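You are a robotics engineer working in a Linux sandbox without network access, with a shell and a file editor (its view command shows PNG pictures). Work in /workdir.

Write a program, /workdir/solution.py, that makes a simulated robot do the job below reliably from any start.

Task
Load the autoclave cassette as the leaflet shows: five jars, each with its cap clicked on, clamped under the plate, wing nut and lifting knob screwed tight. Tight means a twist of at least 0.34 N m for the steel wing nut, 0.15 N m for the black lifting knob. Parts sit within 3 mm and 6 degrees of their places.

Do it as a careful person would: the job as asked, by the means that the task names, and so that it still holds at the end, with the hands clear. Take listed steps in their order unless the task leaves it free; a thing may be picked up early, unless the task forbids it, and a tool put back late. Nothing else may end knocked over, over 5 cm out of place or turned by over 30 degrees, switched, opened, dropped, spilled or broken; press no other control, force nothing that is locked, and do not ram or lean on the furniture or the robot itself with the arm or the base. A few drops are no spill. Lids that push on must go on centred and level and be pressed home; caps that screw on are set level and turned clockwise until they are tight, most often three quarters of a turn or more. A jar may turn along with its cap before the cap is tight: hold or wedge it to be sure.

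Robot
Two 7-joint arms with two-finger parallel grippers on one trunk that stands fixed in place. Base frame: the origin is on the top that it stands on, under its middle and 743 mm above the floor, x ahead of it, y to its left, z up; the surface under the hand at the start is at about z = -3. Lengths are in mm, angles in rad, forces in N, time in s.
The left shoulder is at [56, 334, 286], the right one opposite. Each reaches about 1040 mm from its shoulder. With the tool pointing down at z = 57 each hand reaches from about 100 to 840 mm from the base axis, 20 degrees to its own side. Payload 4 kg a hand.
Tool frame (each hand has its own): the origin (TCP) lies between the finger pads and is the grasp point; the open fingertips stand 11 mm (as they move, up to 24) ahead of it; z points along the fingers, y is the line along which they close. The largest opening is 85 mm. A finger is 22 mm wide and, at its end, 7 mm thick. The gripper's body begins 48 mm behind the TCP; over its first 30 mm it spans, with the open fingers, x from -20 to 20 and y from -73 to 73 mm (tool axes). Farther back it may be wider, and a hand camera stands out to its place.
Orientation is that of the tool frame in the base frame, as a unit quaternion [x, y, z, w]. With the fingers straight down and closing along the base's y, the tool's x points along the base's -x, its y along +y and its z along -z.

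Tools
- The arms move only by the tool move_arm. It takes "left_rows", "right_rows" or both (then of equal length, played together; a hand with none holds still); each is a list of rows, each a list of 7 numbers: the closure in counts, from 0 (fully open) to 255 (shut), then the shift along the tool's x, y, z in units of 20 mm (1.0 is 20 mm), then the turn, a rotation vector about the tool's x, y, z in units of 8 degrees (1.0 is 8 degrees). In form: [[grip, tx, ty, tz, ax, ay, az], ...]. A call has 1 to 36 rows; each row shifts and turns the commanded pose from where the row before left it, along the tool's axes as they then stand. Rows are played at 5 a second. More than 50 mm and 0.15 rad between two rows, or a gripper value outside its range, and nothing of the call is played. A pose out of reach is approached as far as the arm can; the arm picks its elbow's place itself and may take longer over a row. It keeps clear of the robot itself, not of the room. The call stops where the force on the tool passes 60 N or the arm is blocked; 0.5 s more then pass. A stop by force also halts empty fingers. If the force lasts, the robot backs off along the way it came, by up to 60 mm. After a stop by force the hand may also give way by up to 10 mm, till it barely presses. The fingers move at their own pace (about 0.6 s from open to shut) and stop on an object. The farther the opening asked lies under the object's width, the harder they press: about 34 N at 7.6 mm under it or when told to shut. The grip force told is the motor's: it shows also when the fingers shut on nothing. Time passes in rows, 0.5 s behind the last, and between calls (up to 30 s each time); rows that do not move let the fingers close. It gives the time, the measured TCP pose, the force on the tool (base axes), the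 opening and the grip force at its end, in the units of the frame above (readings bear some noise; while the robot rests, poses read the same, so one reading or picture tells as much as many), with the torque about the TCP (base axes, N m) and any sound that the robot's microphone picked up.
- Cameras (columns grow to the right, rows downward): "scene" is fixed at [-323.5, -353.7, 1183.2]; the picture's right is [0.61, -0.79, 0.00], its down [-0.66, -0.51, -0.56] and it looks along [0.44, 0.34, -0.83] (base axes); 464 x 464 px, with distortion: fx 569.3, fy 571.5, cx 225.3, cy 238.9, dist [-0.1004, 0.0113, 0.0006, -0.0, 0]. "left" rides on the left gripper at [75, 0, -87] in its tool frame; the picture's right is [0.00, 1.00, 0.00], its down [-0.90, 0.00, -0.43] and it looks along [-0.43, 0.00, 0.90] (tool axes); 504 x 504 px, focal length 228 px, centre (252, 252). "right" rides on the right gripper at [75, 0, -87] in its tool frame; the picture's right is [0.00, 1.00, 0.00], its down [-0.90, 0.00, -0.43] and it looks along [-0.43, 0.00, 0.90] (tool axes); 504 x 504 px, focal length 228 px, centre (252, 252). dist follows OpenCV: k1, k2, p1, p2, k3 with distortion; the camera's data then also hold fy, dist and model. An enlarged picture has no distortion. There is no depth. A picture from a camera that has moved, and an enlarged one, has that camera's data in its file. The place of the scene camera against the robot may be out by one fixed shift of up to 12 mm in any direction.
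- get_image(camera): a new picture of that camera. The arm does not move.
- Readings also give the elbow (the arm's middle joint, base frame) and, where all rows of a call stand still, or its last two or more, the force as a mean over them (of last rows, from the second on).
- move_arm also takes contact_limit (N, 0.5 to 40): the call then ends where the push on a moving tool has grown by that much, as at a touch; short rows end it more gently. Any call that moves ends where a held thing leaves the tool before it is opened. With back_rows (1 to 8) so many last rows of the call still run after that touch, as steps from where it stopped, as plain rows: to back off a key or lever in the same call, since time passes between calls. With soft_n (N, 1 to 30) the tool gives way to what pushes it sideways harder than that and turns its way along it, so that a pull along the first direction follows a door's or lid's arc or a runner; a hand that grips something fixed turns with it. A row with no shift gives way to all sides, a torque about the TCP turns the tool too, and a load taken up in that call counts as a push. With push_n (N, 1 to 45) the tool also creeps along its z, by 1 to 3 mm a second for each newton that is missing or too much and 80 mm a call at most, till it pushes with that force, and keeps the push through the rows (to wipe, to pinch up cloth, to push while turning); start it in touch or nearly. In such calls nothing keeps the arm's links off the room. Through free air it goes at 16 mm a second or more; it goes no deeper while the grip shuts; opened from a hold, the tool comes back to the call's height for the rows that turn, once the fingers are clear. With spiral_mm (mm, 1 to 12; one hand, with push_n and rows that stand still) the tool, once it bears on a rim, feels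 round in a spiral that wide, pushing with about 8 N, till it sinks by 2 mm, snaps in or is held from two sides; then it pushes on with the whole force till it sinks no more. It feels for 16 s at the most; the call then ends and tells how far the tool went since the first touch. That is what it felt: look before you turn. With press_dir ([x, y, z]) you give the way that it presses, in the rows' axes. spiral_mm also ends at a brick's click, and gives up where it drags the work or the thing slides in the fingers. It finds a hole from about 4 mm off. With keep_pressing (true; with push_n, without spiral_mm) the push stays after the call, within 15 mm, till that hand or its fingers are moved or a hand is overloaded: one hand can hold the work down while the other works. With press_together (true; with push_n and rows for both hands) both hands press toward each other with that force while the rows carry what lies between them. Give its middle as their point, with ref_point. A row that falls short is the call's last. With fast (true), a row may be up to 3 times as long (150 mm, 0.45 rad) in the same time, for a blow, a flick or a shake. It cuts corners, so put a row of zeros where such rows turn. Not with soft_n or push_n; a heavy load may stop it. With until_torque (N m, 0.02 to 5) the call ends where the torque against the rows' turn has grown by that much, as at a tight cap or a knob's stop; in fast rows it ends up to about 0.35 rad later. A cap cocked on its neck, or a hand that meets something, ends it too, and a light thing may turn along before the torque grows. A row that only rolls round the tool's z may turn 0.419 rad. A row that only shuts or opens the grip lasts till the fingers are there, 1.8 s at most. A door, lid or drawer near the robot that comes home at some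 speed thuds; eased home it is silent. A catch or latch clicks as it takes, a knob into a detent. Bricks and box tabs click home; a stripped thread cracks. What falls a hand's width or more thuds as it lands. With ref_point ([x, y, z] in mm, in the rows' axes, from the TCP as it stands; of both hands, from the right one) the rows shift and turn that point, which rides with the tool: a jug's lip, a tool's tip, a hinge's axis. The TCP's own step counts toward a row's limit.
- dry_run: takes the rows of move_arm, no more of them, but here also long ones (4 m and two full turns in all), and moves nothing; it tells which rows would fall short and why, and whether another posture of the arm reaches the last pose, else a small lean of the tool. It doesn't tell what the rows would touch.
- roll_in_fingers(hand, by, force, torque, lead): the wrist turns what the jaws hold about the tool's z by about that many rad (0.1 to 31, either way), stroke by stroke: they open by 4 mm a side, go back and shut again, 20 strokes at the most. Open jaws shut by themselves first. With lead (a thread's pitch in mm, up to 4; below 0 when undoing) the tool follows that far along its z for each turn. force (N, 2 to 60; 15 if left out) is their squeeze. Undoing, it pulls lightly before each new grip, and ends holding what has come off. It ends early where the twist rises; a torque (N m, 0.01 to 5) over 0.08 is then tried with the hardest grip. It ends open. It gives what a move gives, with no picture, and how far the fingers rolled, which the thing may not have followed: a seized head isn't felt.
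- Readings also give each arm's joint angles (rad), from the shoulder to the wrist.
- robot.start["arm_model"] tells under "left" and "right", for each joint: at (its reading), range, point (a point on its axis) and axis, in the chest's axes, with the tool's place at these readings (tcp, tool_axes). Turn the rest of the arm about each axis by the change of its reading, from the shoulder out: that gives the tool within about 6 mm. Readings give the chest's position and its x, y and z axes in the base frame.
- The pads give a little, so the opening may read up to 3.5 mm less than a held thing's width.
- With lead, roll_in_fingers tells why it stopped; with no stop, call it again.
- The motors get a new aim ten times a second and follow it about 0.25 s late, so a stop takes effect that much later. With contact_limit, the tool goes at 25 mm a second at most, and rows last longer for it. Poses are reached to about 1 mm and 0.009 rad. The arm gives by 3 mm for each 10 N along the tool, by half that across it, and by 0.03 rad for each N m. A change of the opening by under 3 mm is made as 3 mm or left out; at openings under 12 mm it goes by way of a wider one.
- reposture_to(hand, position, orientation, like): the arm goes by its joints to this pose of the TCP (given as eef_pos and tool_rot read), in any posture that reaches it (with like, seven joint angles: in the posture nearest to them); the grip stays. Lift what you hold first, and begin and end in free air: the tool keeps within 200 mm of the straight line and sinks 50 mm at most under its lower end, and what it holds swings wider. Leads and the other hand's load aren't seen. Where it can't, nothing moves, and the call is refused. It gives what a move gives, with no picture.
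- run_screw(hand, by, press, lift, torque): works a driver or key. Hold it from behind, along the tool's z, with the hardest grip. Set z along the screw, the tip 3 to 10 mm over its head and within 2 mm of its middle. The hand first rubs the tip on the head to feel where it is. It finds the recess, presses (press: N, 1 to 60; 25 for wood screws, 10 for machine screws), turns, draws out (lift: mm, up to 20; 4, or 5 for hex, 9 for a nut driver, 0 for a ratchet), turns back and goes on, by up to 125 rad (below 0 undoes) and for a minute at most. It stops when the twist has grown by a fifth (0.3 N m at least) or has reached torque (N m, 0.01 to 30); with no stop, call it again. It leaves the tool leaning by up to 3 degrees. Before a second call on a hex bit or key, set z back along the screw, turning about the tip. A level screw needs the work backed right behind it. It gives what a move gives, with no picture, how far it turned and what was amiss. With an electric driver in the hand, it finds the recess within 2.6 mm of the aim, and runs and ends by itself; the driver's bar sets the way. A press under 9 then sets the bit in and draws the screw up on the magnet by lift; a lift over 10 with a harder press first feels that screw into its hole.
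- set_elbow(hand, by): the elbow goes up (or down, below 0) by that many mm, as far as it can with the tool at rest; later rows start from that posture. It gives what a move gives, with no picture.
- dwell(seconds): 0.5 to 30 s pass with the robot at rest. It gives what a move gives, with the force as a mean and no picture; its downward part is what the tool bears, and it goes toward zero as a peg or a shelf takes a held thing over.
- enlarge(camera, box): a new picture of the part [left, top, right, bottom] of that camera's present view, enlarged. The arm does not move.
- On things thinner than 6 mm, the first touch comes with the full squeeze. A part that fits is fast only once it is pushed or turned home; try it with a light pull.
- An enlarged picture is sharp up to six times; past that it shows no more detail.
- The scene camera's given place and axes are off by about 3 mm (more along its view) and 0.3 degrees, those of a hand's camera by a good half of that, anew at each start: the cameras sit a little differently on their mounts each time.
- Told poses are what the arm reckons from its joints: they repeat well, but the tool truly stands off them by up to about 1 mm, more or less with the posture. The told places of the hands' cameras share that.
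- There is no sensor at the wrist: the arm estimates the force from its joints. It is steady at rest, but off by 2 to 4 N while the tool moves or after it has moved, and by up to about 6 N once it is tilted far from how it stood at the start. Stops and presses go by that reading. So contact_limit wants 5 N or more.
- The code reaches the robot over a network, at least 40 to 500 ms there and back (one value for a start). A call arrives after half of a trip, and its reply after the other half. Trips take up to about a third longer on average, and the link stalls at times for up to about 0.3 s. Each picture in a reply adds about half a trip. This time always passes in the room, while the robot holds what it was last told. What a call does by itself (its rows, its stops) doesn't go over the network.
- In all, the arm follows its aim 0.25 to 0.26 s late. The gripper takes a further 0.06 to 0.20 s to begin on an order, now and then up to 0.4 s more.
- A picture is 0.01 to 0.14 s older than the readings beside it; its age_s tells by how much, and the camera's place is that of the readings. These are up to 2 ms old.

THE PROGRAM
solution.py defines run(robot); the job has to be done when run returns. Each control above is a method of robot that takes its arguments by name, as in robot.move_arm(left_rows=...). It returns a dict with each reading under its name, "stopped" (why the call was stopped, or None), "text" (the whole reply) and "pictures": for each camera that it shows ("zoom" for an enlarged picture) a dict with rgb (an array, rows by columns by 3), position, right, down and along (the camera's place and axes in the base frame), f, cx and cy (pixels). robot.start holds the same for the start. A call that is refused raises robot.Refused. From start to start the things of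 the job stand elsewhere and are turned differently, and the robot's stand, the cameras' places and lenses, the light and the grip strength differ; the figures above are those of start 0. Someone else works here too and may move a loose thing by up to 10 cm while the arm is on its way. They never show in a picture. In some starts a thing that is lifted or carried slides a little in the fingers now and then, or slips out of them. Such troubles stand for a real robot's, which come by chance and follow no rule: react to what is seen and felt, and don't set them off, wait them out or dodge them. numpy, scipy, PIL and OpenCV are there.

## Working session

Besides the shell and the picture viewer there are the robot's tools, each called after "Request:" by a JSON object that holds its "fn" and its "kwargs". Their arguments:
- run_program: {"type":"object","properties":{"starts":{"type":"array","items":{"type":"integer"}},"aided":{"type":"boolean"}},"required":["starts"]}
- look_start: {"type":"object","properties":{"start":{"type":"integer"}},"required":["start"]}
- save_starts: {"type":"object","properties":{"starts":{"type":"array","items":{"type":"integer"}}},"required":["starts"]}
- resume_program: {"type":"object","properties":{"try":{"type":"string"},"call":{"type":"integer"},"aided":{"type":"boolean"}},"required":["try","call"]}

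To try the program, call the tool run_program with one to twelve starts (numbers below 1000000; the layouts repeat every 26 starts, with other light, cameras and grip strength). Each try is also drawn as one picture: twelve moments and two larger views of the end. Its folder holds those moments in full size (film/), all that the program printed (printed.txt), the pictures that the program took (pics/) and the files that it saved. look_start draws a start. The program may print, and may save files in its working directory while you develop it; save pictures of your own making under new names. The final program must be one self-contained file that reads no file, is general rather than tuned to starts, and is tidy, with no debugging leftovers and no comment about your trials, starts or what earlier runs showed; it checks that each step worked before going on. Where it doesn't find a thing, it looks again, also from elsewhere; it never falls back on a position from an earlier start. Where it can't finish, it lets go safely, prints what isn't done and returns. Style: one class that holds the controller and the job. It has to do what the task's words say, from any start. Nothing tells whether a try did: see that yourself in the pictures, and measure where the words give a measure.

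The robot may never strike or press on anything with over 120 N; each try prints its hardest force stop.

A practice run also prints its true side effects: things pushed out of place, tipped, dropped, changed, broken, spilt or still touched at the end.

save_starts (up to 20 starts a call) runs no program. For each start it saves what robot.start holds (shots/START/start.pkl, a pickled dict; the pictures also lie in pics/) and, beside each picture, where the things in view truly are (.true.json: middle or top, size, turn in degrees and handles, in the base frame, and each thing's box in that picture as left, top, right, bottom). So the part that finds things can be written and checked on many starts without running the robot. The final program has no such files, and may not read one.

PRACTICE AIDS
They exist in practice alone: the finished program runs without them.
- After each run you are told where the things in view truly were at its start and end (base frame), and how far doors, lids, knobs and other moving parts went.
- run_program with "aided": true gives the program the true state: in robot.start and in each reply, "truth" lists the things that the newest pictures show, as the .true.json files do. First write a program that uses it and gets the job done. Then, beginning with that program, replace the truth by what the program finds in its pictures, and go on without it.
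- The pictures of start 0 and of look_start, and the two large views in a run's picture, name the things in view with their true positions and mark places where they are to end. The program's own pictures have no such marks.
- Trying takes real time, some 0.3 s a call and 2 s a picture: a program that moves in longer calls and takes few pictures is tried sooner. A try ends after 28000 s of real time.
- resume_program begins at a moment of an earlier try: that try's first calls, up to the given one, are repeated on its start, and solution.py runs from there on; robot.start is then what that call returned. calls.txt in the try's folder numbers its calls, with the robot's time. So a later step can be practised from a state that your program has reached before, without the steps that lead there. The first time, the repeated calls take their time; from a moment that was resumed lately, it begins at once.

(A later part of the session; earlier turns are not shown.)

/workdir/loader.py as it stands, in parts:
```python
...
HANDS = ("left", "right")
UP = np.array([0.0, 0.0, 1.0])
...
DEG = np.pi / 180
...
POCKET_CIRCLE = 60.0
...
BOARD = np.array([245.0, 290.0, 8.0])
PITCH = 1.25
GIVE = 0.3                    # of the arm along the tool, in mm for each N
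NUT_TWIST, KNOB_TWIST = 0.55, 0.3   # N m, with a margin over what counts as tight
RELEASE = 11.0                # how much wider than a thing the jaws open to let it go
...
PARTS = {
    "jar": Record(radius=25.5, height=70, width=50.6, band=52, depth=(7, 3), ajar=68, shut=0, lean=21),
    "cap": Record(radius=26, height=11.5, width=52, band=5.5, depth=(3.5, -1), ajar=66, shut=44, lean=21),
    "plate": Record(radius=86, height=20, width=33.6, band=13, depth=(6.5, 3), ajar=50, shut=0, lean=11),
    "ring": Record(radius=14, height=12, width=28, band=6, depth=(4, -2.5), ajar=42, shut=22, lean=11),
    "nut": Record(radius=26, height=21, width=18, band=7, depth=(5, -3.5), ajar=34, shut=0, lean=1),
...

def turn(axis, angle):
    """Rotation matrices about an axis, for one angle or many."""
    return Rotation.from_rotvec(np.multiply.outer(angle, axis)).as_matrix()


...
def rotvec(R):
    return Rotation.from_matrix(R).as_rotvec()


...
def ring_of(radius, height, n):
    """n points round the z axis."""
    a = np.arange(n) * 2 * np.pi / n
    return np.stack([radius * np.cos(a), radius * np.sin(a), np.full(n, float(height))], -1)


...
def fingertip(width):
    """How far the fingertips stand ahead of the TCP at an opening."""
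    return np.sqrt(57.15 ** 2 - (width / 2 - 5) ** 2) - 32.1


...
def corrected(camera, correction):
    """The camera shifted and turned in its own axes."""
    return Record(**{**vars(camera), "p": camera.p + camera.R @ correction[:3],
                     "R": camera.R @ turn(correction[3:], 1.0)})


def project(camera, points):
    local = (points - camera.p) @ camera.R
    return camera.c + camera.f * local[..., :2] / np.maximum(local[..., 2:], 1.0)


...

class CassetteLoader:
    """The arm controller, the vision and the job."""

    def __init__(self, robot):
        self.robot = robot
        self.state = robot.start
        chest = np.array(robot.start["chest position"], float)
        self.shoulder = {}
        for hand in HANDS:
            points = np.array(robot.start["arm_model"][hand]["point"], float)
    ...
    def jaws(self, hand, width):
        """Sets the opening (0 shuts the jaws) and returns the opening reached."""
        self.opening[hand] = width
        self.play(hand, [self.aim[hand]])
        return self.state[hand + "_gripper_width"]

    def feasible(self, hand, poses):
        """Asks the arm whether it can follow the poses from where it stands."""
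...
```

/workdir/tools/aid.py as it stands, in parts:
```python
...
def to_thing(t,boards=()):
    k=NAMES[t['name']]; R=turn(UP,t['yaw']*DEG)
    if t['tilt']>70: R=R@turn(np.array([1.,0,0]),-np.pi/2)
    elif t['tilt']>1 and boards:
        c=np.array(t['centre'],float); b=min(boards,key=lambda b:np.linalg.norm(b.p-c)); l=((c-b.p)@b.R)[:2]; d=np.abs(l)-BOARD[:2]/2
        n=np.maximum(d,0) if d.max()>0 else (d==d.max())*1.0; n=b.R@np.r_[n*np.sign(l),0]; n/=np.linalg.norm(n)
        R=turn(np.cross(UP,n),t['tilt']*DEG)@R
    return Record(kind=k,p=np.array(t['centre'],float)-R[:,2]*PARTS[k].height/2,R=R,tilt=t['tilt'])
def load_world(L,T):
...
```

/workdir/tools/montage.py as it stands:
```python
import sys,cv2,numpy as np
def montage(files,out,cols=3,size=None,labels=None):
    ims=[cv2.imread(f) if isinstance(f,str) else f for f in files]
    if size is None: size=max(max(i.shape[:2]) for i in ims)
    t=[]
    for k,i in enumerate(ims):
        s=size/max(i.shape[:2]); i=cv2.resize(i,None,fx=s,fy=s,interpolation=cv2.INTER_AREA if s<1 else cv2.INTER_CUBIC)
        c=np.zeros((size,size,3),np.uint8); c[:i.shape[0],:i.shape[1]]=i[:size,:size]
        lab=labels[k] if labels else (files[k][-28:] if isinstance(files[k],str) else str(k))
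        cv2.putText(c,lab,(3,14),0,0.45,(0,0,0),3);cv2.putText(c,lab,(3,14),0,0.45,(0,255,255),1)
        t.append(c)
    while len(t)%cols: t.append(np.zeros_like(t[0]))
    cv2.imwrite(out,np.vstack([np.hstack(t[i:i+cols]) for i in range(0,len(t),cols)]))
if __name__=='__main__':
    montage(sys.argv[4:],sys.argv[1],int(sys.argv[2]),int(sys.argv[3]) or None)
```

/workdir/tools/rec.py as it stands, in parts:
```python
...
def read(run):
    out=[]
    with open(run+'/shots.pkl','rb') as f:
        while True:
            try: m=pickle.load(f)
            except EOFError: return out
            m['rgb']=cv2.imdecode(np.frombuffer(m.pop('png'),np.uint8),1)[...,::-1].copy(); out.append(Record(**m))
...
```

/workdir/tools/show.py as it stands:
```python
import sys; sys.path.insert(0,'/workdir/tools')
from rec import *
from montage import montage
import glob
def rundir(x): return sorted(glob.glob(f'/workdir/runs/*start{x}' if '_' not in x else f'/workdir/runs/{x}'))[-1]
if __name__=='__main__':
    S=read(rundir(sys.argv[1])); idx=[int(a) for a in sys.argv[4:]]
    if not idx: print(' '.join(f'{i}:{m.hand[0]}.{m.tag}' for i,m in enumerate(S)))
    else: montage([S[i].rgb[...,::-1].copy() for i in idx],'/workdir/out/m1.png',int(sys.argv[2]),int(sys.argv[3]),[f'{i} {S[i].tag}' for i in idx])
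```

View /workdir/out/m1.png

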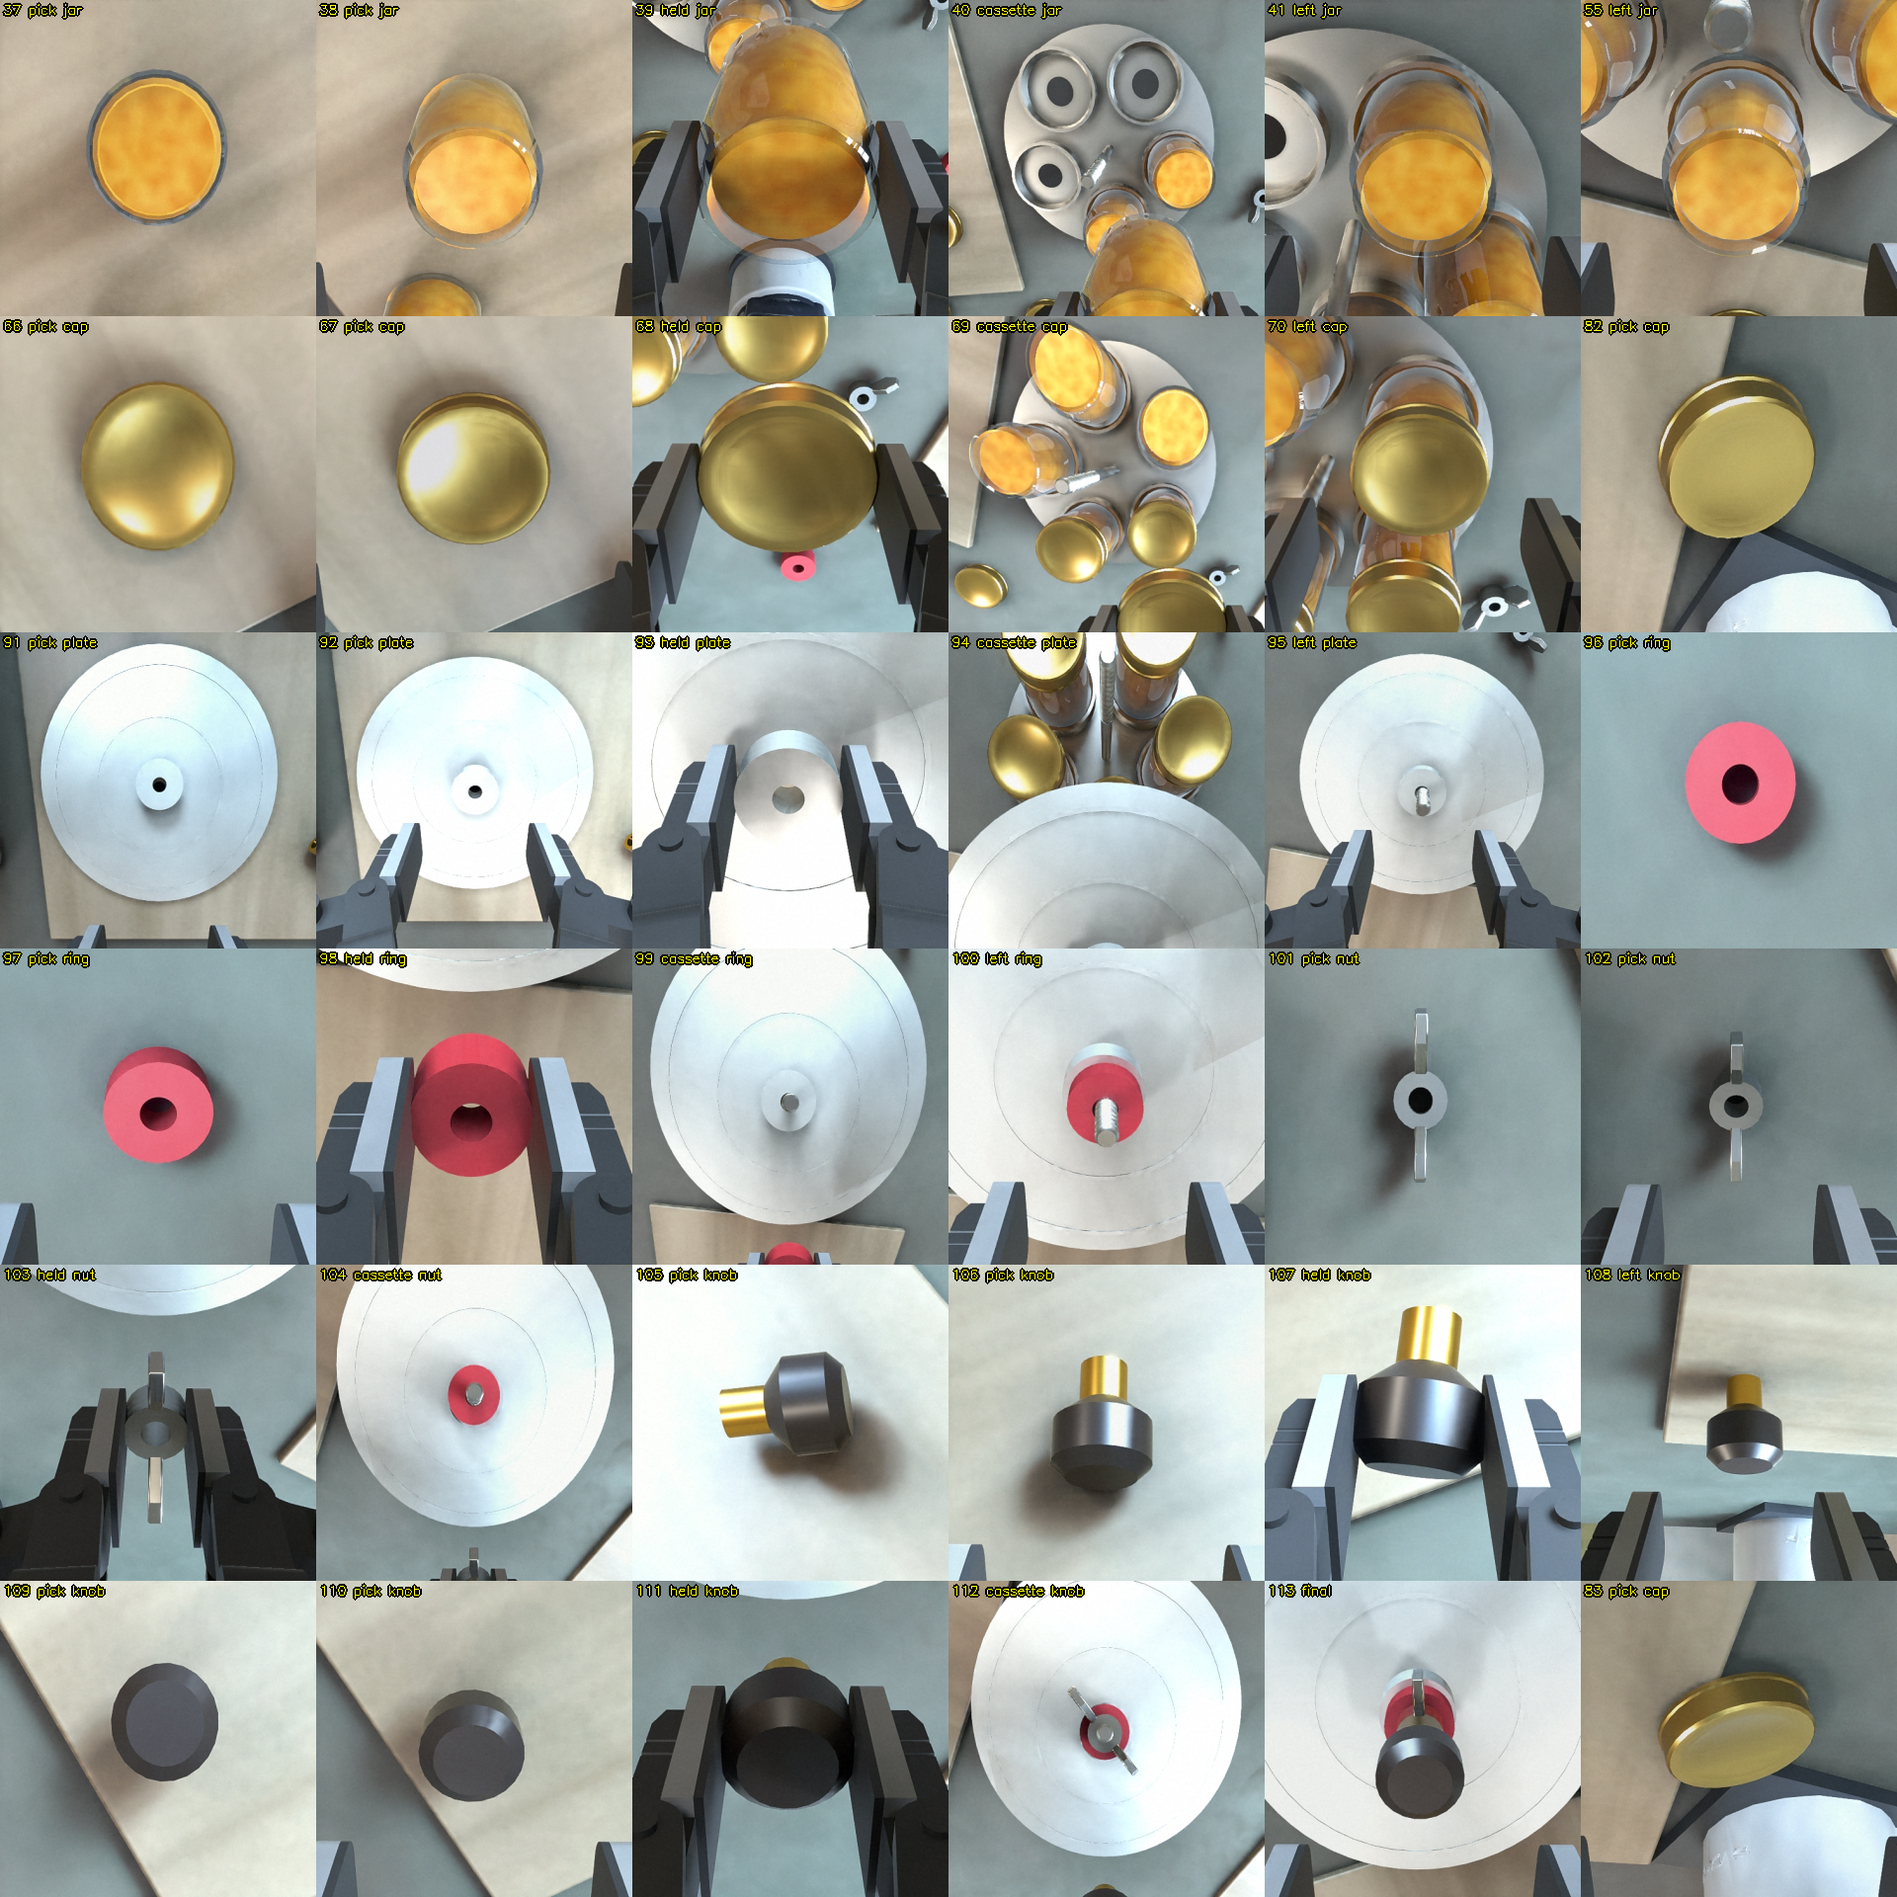

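```bash
cd /workdir && python3 - <<'E'
s=open('loader.py').read()
s=s.replace("return np.sqrt(57.15 ** 2 - (width / 2 - 5) ** 2) - 32.1","return 0.94 * np.sqrt(57.15 ** 2 - (width / 2 - 5) ** 2) - 29.5")
s=s.replace('''

def turn(axis''','''
# What the cameras see of each thing: a profile of (radius, height) turned round its axis, sharp
# circles (radius, height, and x, y if off the axis), polylines, and the height up to which it is
# of a strong, warm colour.  Of a jar they see the paste.
POCKETS = [(POCKET_CIRCLE * np.cos(a), POCKET_CIRCLE * np.sin(a)) for a in np.arange(5) * 72 * DEG]
WING = [(9, 14), (20, 21), (26, 19)]
SHAPES = {
    "jar": Record(profile=[(23, 3), (23, 52), (21.5, 62)], circles=[(21.5, 62)], lines=[], warm=70),
    "cap": Record(profile=[(26, 0.5), (26, 9)], circles=[], lines=[], warm=12),
    "ring": Record(profile=[(14, 0), (14, 12)], circles=[(14, 12), (4.6, 12)], lines=[], warm=13),
    "knob": Record(profile=[(7, 0), (7, 12), (14, 18), (14, 30), (10, 34)], circles=[(10, 34), (7, 12)],
                   lines=[], warm=11.5),
    "nut": Record(profile=[(9, 0), (9, 14)], circles=[(9, 14), (4, 14)], warm=-1,
                  lines=[[(x * end, y, z) for x, z in WING] for end in (-1, 1) for y in (-1.8, 1.8)]),
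    "plate": Record(profile=[(86, 0), (86, 4), (17, 4.1), (17, 20)], circles=[(17, 20), (4.6, 20)],
                    lines=[], warm=-1),
    "cassette": Record(profile=[(92, 0), (92, 10)], lines=[], warm=-1,
                       circles=[(r, h, *xy) for xy in POCKETS for r, h in ((10.8, 12), (31, 22))]),
    "dots": Record(profile=[], circles=[(10.8, 12, *xy) for xy in POCKETS], lines=[], warm=-1),
    "board": Record(profile=[], circles=[], warm=-1,
                    lines=[[BOARD * (x / 2, y / 2, 1) for x, y in ((1, 1), (-1, 1), (-1, -1), (1, -1), (1, 1))]]),
    "leaflet": Record(profile=[], circles=[], warm=-1,
                      lines=[[(60, -210, 119), (0, -210, 0), (0, 210, 0), (60, 210, 119)]]),
}


def turn(axis''',1)
s=s.replace('''class CassetteLoader:
''','''def hand_mask(camera):
    """One where the picture is not hidden by the hand's own fingers."""
    tip, half, (p, R) = fingertip(camera.width), camera.width / 2, camera.tool
    blocks = [[(12.5, half - 1, half + 9, tip + 1), (12.5, half - 1, half + 9, tip - 42)],
              [(14, half, half + 16, tip - 9), (15, half, half + 22, tip - 50)],
              [(21, half - 2, half + 34, tip - 36), (21, 0, 75, -72)], [(33, 0, 45, -45), (38, 0, 45, -90)]]
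    mask = np.ones(camera.rgb.shape[:2], np.float32)
    for block in blocks:
        for side in (-1, 1):
            corners = [(s * x, side * y, z) for x, *ys, z in block for y in ys for s in (-1, 1)]
            cv2.fillConvexPoly(mask, cv2.convexHull(project(camera, p + corners @ R.T).astype(np.int32)), 0)
    return mask


def analyse(camera):
    """Adds to a picture its colour gradients, its thin edges, and where it is strongly and warmly coloured."""
    camera.free = hand_mask(camera)
    smooth = cv2.GaussianBlur(camera.rgb.astype(np.float32) / 255, (0, 0), 0.9)
    lab = cv2.cvtColor(smooth, cv2.COLOR_RGB2Lab) * np.float32([2.55, 2, 2])
    gx, gy = (cv2.Sobel(lab, cv2.CV_32F, *order, scale=1 / 8) for order in ((1, 0), (0, 1)))
    camera.tensor = np.dstack([(gx * gx).sum(-1), (gx * gy).sum(-1), (gy * gy).sum(-1)]) * camera.free[..., None]
    xx, xy, yy = np.moveaxis(camera.tensor, -1, 0)
    size = np.sqrt(xx + yy) + 1e-6
    thin = cv2.Canny((gx * 16).astype(np.int16), (gy * 16).astype(np.int16), 20, 40, L2gradient=True) > 0
    # An edge is a vector at twice its angle, so that its two senses add up and clutter cancels.
    camera.edges = np.dstack([xx - yy, 2 * xy]) * (thin / size / (size + FAINT))[..., None]
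    hue, saturation, value = np.moveaxis(cv2.cvtColor(smooth, cv2.COLOR_RGB2HSV), -1, 0)
    camera.warm = (np.clip((saturation - 0.36) / 0.14, 0, 1) * ((hue < 68) | (hue > 335)) * (value > 0.13)
                   * camera.free).astype(np.float32)
    camera.blurred = {}
    return camera


def edge_map(camera, sigma):
    """The edges, spread over about sigma pixels, with the warmth and the hand's mask."""
    sigma = 1.4 ** max(0, round(np.log(sigma) / np.log(1.4)))
    if sigma not in camera.blurred:
        spread = cv2.GaussianBlur(camera.edges, (0, 0), sigma) * (2.5 * sigma)
        stack = np.dstack([spread, cv2.GaussianBlur(camera.warm, (0, 0), sigma / 2), camera.free])
        stack[[0, -1]] = stack[:, [0, -1]] = 0
        camera.blurred[sigma] = stack
    return camera.blurred[sigma]


def blocked(profile, points, rays):
    """Whether rays from points pass through a turned body."""
    if not profile:
        return np.zeros(len(points), bool)
    radii, heights = np.transpose(profile)
    path = points[:, None] + rays[:, None] * np.geomspace(0.6, 2 * radii.max() + heights[-1], 22)[:, None]
    inside = np.hypot(path[..., 0], path[..., 1]) < np.interp(path[..., 2], heights, radii, 0, 0) - 0.15
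    return inside.any(-1)


def contour(thing, camera):
    """The edges of a thing that a camera sees: points, normals in the picture, and which have warmth inside."""
    shape, eye = SHAPES[thing.kind], (camera.p - thing.p) @ thing.R
    points, tangents, sharp = [], [], []
    for circle in dict.fromkeys(shape.circles + shape.profile):
        ring = ring_of(1, 0, int(np.clip(circle[0] * 2, 14, 44)))
        points.append(ring * circle[0] + [*(circle[2:] or (0, 0)), circle[1]])
        tangents.append(np.cross(UP, ring))
        sharp += [circle in shape.circles] * len(ring)
    segments = [(a, b, True) for line in shape.lines for a, b in zip(line, line[1:])]
    for (r0, h0), (r1, h1) in zip(shape.profile, shape.profile[1:]):
        cosine = (r0 + (r1 - r0) / (h1 - h0) * (eye[2] - h0)) / (np.hypot(*eye[:2]) + 1e-6)
        for a in np.arctan2(eye[1], eye[0]) + np.arccos(np.clip(cosine, -1, 1)) * np.array([-1, 1]):
            if abs(cosine) < 0.95 and h1 - h0 > 3:
                segments.append((*((r * np.cos(a), r * np.sin(a), h) for r, h in ((r0, h0), (r1, h1))), False))
    for a, b, is_sharp in segments:
        along = np.subtract(b, a)
        n = int(np.clip(np.linalg.norm(np.cross(along, eye - a)) / np.linalg.norm(eye - a) / 2.5, 1, 40))
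        points.append(a + along * (np.arange(n)[:, None] + 0.5) / n)
        tangents.append(np.tile(along / np.linalg.norm(along), (n, 1)))
        sharp += [is_sharp] * n
    points, tangents = np.vstack(points), np.vstack(tangents)
    rays = (eye - points) / np.linalg.norm(eye - points, axis=-1, keepdims=True)
    outline = ~blocked(shape.profile, points, -rays)
    keep = ~blocked(shape.profile, points, rays) & (outline | sharp)
    points, tangents, outline = points[keep], tangents[keep], outline[keep]
    world = thing.p + points @ thing.R.T
    pixels = project(camera, world)
    normals = (project(camera, world + 0.1 * tangents @ thing.R.T) - pixels)[:, ::-1] * [1, -1]
    outward = pixels - project(camera, thing.p + points[:, 2:] * thing.R[:, 2])
    normals /= np.copysign(np.linalg.norm(normals, axis=-1) + 1e-9, (normals * outward).sum(-1))[:, None]
    return world, normals, outline & (points[:, 2] < shape.warm)


def agreement(thing, pictures, shifts, blur):
    """How well the pictures show a thing at each of several shifts: in its edges, and in its colour."""
    sums = np.zeros((4, len(shifts)))
    for camera in pictures:
        world, normals, warm = contour(thing, camera)
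        local = ((world - camera.p) @ camera.R).astype(np.float32)
        scale = camera.f / max(np.median(local[:, 2]), 50)
        local = local + (shifts @ camera.R).astype(np.float32)[:, None]
        pixels = np.float32(camera.c) + np.float32(camera.f) * local[..., :2] / np.maximum(local[..., 2:], 1)
        stack = edge_map(camera, blur * scale)
        seen = cv2.remap(stack, pixels, None, cv2.INTER_LINEAR)
        nx, ny = np.float32(normals).T
        sums[0] += np.minimum(seen[..., 0] * (nx * nx - ny * ny) + seen[..., 1] * 2 * nx * ny, 0.8).sum(-1) / 0.8
        sums[1] += seen[..., 3].sum(-1) + 0.1 * len(world) / len(pictures)
        if warm.any():
            step = np.float32(normals[warm] * max(1.5, max(blur, 2.5) * scale))
            inner, outer = (cv2.remap(stack, pixels[:, warm] + s * step, None, cv2.INTER_LINEAR) for s in (-1, 1))
            sums[2] += (inner - outer)[..., 2].sum(-1)
            sums[3] += inner[..., 3].sum(-1) + 0.1 * warm.sum() / len(pictures)
    return sums[0] / (sums[1] + 1e-6), sums[2] / (sums[3] + 3)


def refine(thing, pictures, spread, reach=3.0, axes=np.eye(3), camera_spread=np.full(6, 1e-6)):
    """Fits a thing's pose to the nearest edges in the pictures.

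    The spread says how far it may shift and turn along the axes; camera_spread does the same for
    a correction that all the cameras share.  Returns the fitted thing and that correction.
    """
    spread, change = np.r_[spread, camera_spread], np.zeros(12)
    pivot = thing.p + thing.R[:, 2] * (PARTS[thing.kind].band if thing.kind in PARTS else 0)

    def moved():
        spin = turn(axes @ change[3:6], 1.0)
        return Record(kind=thing.kind, p=pivot + axes @ change[:3] + spin @ (thing.p - pivot), R=spin @ thing.R)

    for window in (reach, reach / 2.5, min(0.6, reach / 4)):
        slopes, offsets, weights, grain = [], [], [], []
        for camera in (corrected(picture, change[6:]) for picture in pictures):
            world, normals, _ = contour(moved(), camera)
            local = (world - camera.p) @ camera.R
            depth = np.maximum(local[:, 2:], 1)
            pull = np.c_[normals, -(normals * local[:, :2] / depth).sum(-1)] @ camera.R.T * camera.f / depth
            scale = np.linalg.norm(pull, axis=-1, keepdims=True)
            pull /= scale
            along = np.linspace(-1, 1, 61) * np.maximum(2.5 * window * scale, 3)
            pixels = project(camera, world)[:, None] + along[..., None] * normals[:, None]
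            xx, xy, yy = np.moveaxis(cv2.remap(camera.tensor, np.float32(pixels), None, cv2.INTER_CUBIC), -1, 0)
            nx, ny = normals.T[..., None]
            size = np.sqrt(np.maximum(0, (xx - yy) * (nx * nx - ny * ny) + 4 * xy * nx * ny - 0.5 * (xx + yy)))
            peak = (size[:, 1:-1] > size[:, :-2]) & (size[:, 1:-1] >= size[:, 2:])
            weights.append(peak * (size / (size + FAINT))[:, 1:-1] ** 2)
            offsets.append((along / scale)[:, 1:-1])
            grain.append(np.maximum(0.3, 0.7 / scale))
            slopes.append(np.c_[pull @ axes, np.cross(world - pivot - axes @ change[:3], pull) @ axes,
                                -pull @ camera.R, -np.cross(world - camera.p, pull) @ camera.R])
        slopes, offsets, weights, grain = map(np.vstack, (slopes, offsets, weights, grain))
        offsets = offsets + (slopes @ change)[:, None]
        for sigma in np.geomspace(window, window / 2.5, 6):
            sigma = np.maximum(sigma, grain)
            belief = weights * np.exp(-0.5 * ((offsets - (slopes @ change)[:, None]) / sigma) ** 2)
            belief /= (belief.sum(-1, keepdims=True) + 0.1) * sigma ** 2 * 6
            change = np.linalg.solve(slopes.T * belief.sum(-1) @ slopes + np.diag(spread ** -2.0),
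                                     slopes.T @ (belief * offsets).sum(-1))
    fitted = moved()
    fitted.edges, fitted.colour = (score[0] for score in agreement(
        fitted, [corrected(picture, change[6:]) for picture in pictures], np.zeros((1, 3)), 0.5))
    return fitted, change[6:]


class CassetteLoader:
''')
s=s.replace('''PITCH = 1.25
''','''PITCH = 1.25
FAINT = 3.0                   # the gradient, in levels a pixel, at which an edge counts half
''')
s=s.replace('''self.state[hand + "_gripper_width"]
        return camera
''','''self.state[hand + "_gripper_width"]
        return analyse(camera)
''')
open('loader.py','w').write(s)
E
cat > tools/vis.py <<'E'
"""dev only: recorded runs with calibrated cameras; overlays"""
from show import *
import loader, time
def true_cassette(S):
    b=next(t for m in S for t in m.truth if 'cassette base' in t['name']); return Record(kind='dots',p=np.array([*b['centre'][:2],b['foot_top_z'][0]]),R=turn(UP,(b['yaw']-90)*DEG))
def calibrated(run,verbose=False):
    S=read(rundir(run)); C=true_cassette(S); corr={}
    if any(m.corr.any() for m in S): return S
    for h in HANDS:
        P=[analyse(m) for m in S if m.tag=='calib' and m.hand==h]
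        t,_=refine(C,P,[9,9,9,1e-4,1e-4,.1],5)
        t,c=refine(t,P,[9,9,9,.002,.002,.1],3,camera_spread=[2,2,2,.005,.005,.005])
        c[:3]+=(C.p[2]-t.p[2])*UP@P[0].R; corr[h]=c
        if verbose: print(run,h,(t.p-C.p).round(2),(rotvec(t.R@C.R.T)/DEG).round(2),c[:3].round(2),(c[3:]/DEG).round(2),round(t.edges,2))
    return [corrected(m,corr[m.hand]) for m in S]
def world(S):
    L=Record(); T={}
    for m in S:
        for t in m.truth:
            if t['name'] not in NAMES and 'centre' in t: T.setdefault(t['name'],t)
    load_world(L,list(T.values())); return L
def overlay(m,things,scale=1):
    im=cv2.resize((m.rgb[...,::-1]*(0.6+0.4*m.free[...,None])+[0,0,60]*(1-m.free[...,None])).astype(np.uint8),None,fx=scale,fy=scale)
    for t in things:
        for u,v in (project(m,contour(t,m)[0])+.5)*scale-.5: cv2.circle(im,(int(np.clip(u,-99,9999)*16),int(np.clip(v,-99,9999)*16)),22,(255,0,0) if t.kind in('jar','cap','plate','board') else (0,255,0),-1,cv2.LINE_AA,4)
    return im
RUNS=['019_start28','021_start30','021_start33','021_start38','021_start43']
E
cat > /tmp/t1.py <<'E'
import sys; sys.path.insert(0,'/workdir/tools')
from vis import *
for r in RUNS+['018_start27']: t0=time.time(); S=calibrated(r,True)
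print(time.time()-t0)
S=calibrated('021_start30'); W=world(S); ims=[]
for i in (38,39,67,68,92,97,98,102,103,105,106,110):
    m=analyse(S[i]); k=m.tag.split()[1]
    if m.held: t=Record(kind=k,p=m.tool[0]+m.tool[1]@m.held['p'],R=m.tool[1]@m.held['R'])
    else: t=min((to_thing(t) for t in m.truth if NAMES.get(t['name'])==k),key=lambda t:np.linalg.norm(t.p-m.point))
    if i in(105,106): t.p=t.p+34*t.R[:,2]; t.R=turn(UP,np.pi)@t.R
    f,_=refine(t,[m],[2,2,.01,1e-4,1e-4,.2]); print(i,k,(f.p-t.p).round(2),round(f.edges,2),round(f.colour,2))
    ims.append(overlay(m,[f])[(0 if m.held or k=='plate' else 80):(504 if m.held or k=='plate' else 424),(0 if m.held or k=='plate' else 80):(504 if m.held or k=='plate' else 424)].copy())
montage(ims,'/workdir/out/m1.png',4,400)
E
python3 /tmp/t1.py
```

```text
019_start28 left [ 0.08 -0.09 -0.54] [ 0.01  0.01 -0.43] [ 1.54  0.69 -0.28] [ 0.04 -0.   -0.05] 0.96
019_start28 right [ 0.57 -0.71 -0.25] [ 0.01 -0.01 -0.22] [ 1.12 -1.79 -1.49] [ 0.1   0.07 -0.  ] 0.96
021_start30 left [-0.04 -0.06  2.46] [-0.01  0.02 -0.81] [0.62 0.76 3.42] [-0.05  0.12  0.05] 0.96
021_start30 right [0.22 0.08 1.23] [ 0.01  0.02 -0.62] [1.31 0.59 1.91] [ 0.05 -0.06 -0.05] 0.97
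021_start33 left [ 0.26  0.83 -2.29] [ 0.01 -0.   -0.3 ] [-0.94  1.61 -1.45] [-0.03 -0.13 -0.03] 0.93
021_start33 right [ 0.38 -0.07 -0.58] [ 0.03 -0.02 -0.54] [ 0.68  0.52 -0.24] [-0.1   0.02 -0.01] 0.97
021_start38 left [ 4.62 -1.94  0.75] [ 0.   -0.   -0.73] [-1.06 -0.52  0.61] [ 0.07 -0.15 -0.04] 0.53
021_start38 right [-0.03  0.28  2.36] [ 0.02  0.03 -0.36] [-0.35  0.62  3.28] [-0.18 -0.    0.01] 0.95
021_start43 left [-0.37  0.15  1.25] [ 0.01  0.   -0.38] [0.96 0.81 2.01] [-0.11 -0.17 -0.12] 0.96
021_start43 right [-0.35  0.17 -0.53] [ 0.03 -0.   -0.22] [-0.15 -0.18 -0.89] [ 0.08 -0.06 -0.02] 0.91
018_start27 left [ 0.08 -0.1   1.73] [ 0.02 -0.01 -0.08] [ 2.27 -1.07  1.42] [-0.08  0.05 -0.03] 0.96
018_start27 right [0.68 0.12 2.  ] [ 0.02  0.   -0.02] [1.03 1.55 2.82] [-0.   -0.01 -0.06] 0.94
0.41910314559936523
38 jar [ 1.28 -0.5  -0.  ] 0.67 0.65
39 jar [ 0.19 -0.72 -0.  ] 0.46 0.66
67 cap [ 0.49  0.06 -0.  ] 0.89 0.75
68 cap [ 0.25 -0.06  0.  ] 0.85 0.66
92 plate [-0.99 -0.7  -0.  ] 0.55 0.0
97 ring [-0.83  0.03 -0.  ] 0.91 0.84
98 ring [-0.12 -0.26 -0.  ] 0.71 0.79
102 nut [ 0.38  0.14 -0.  ] 0.79 0.0
103 nut [ 1.21  0.5  -0.  ] 0.65 0.0
105 knob [-1.07  0.78 -0.  ] 0.69 0.37
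106 knob [-0.67  0.   -0.  ] 0.73 0.47
110 knob [-0.4  -0.27 -0.  ] 0.74 0.0
```

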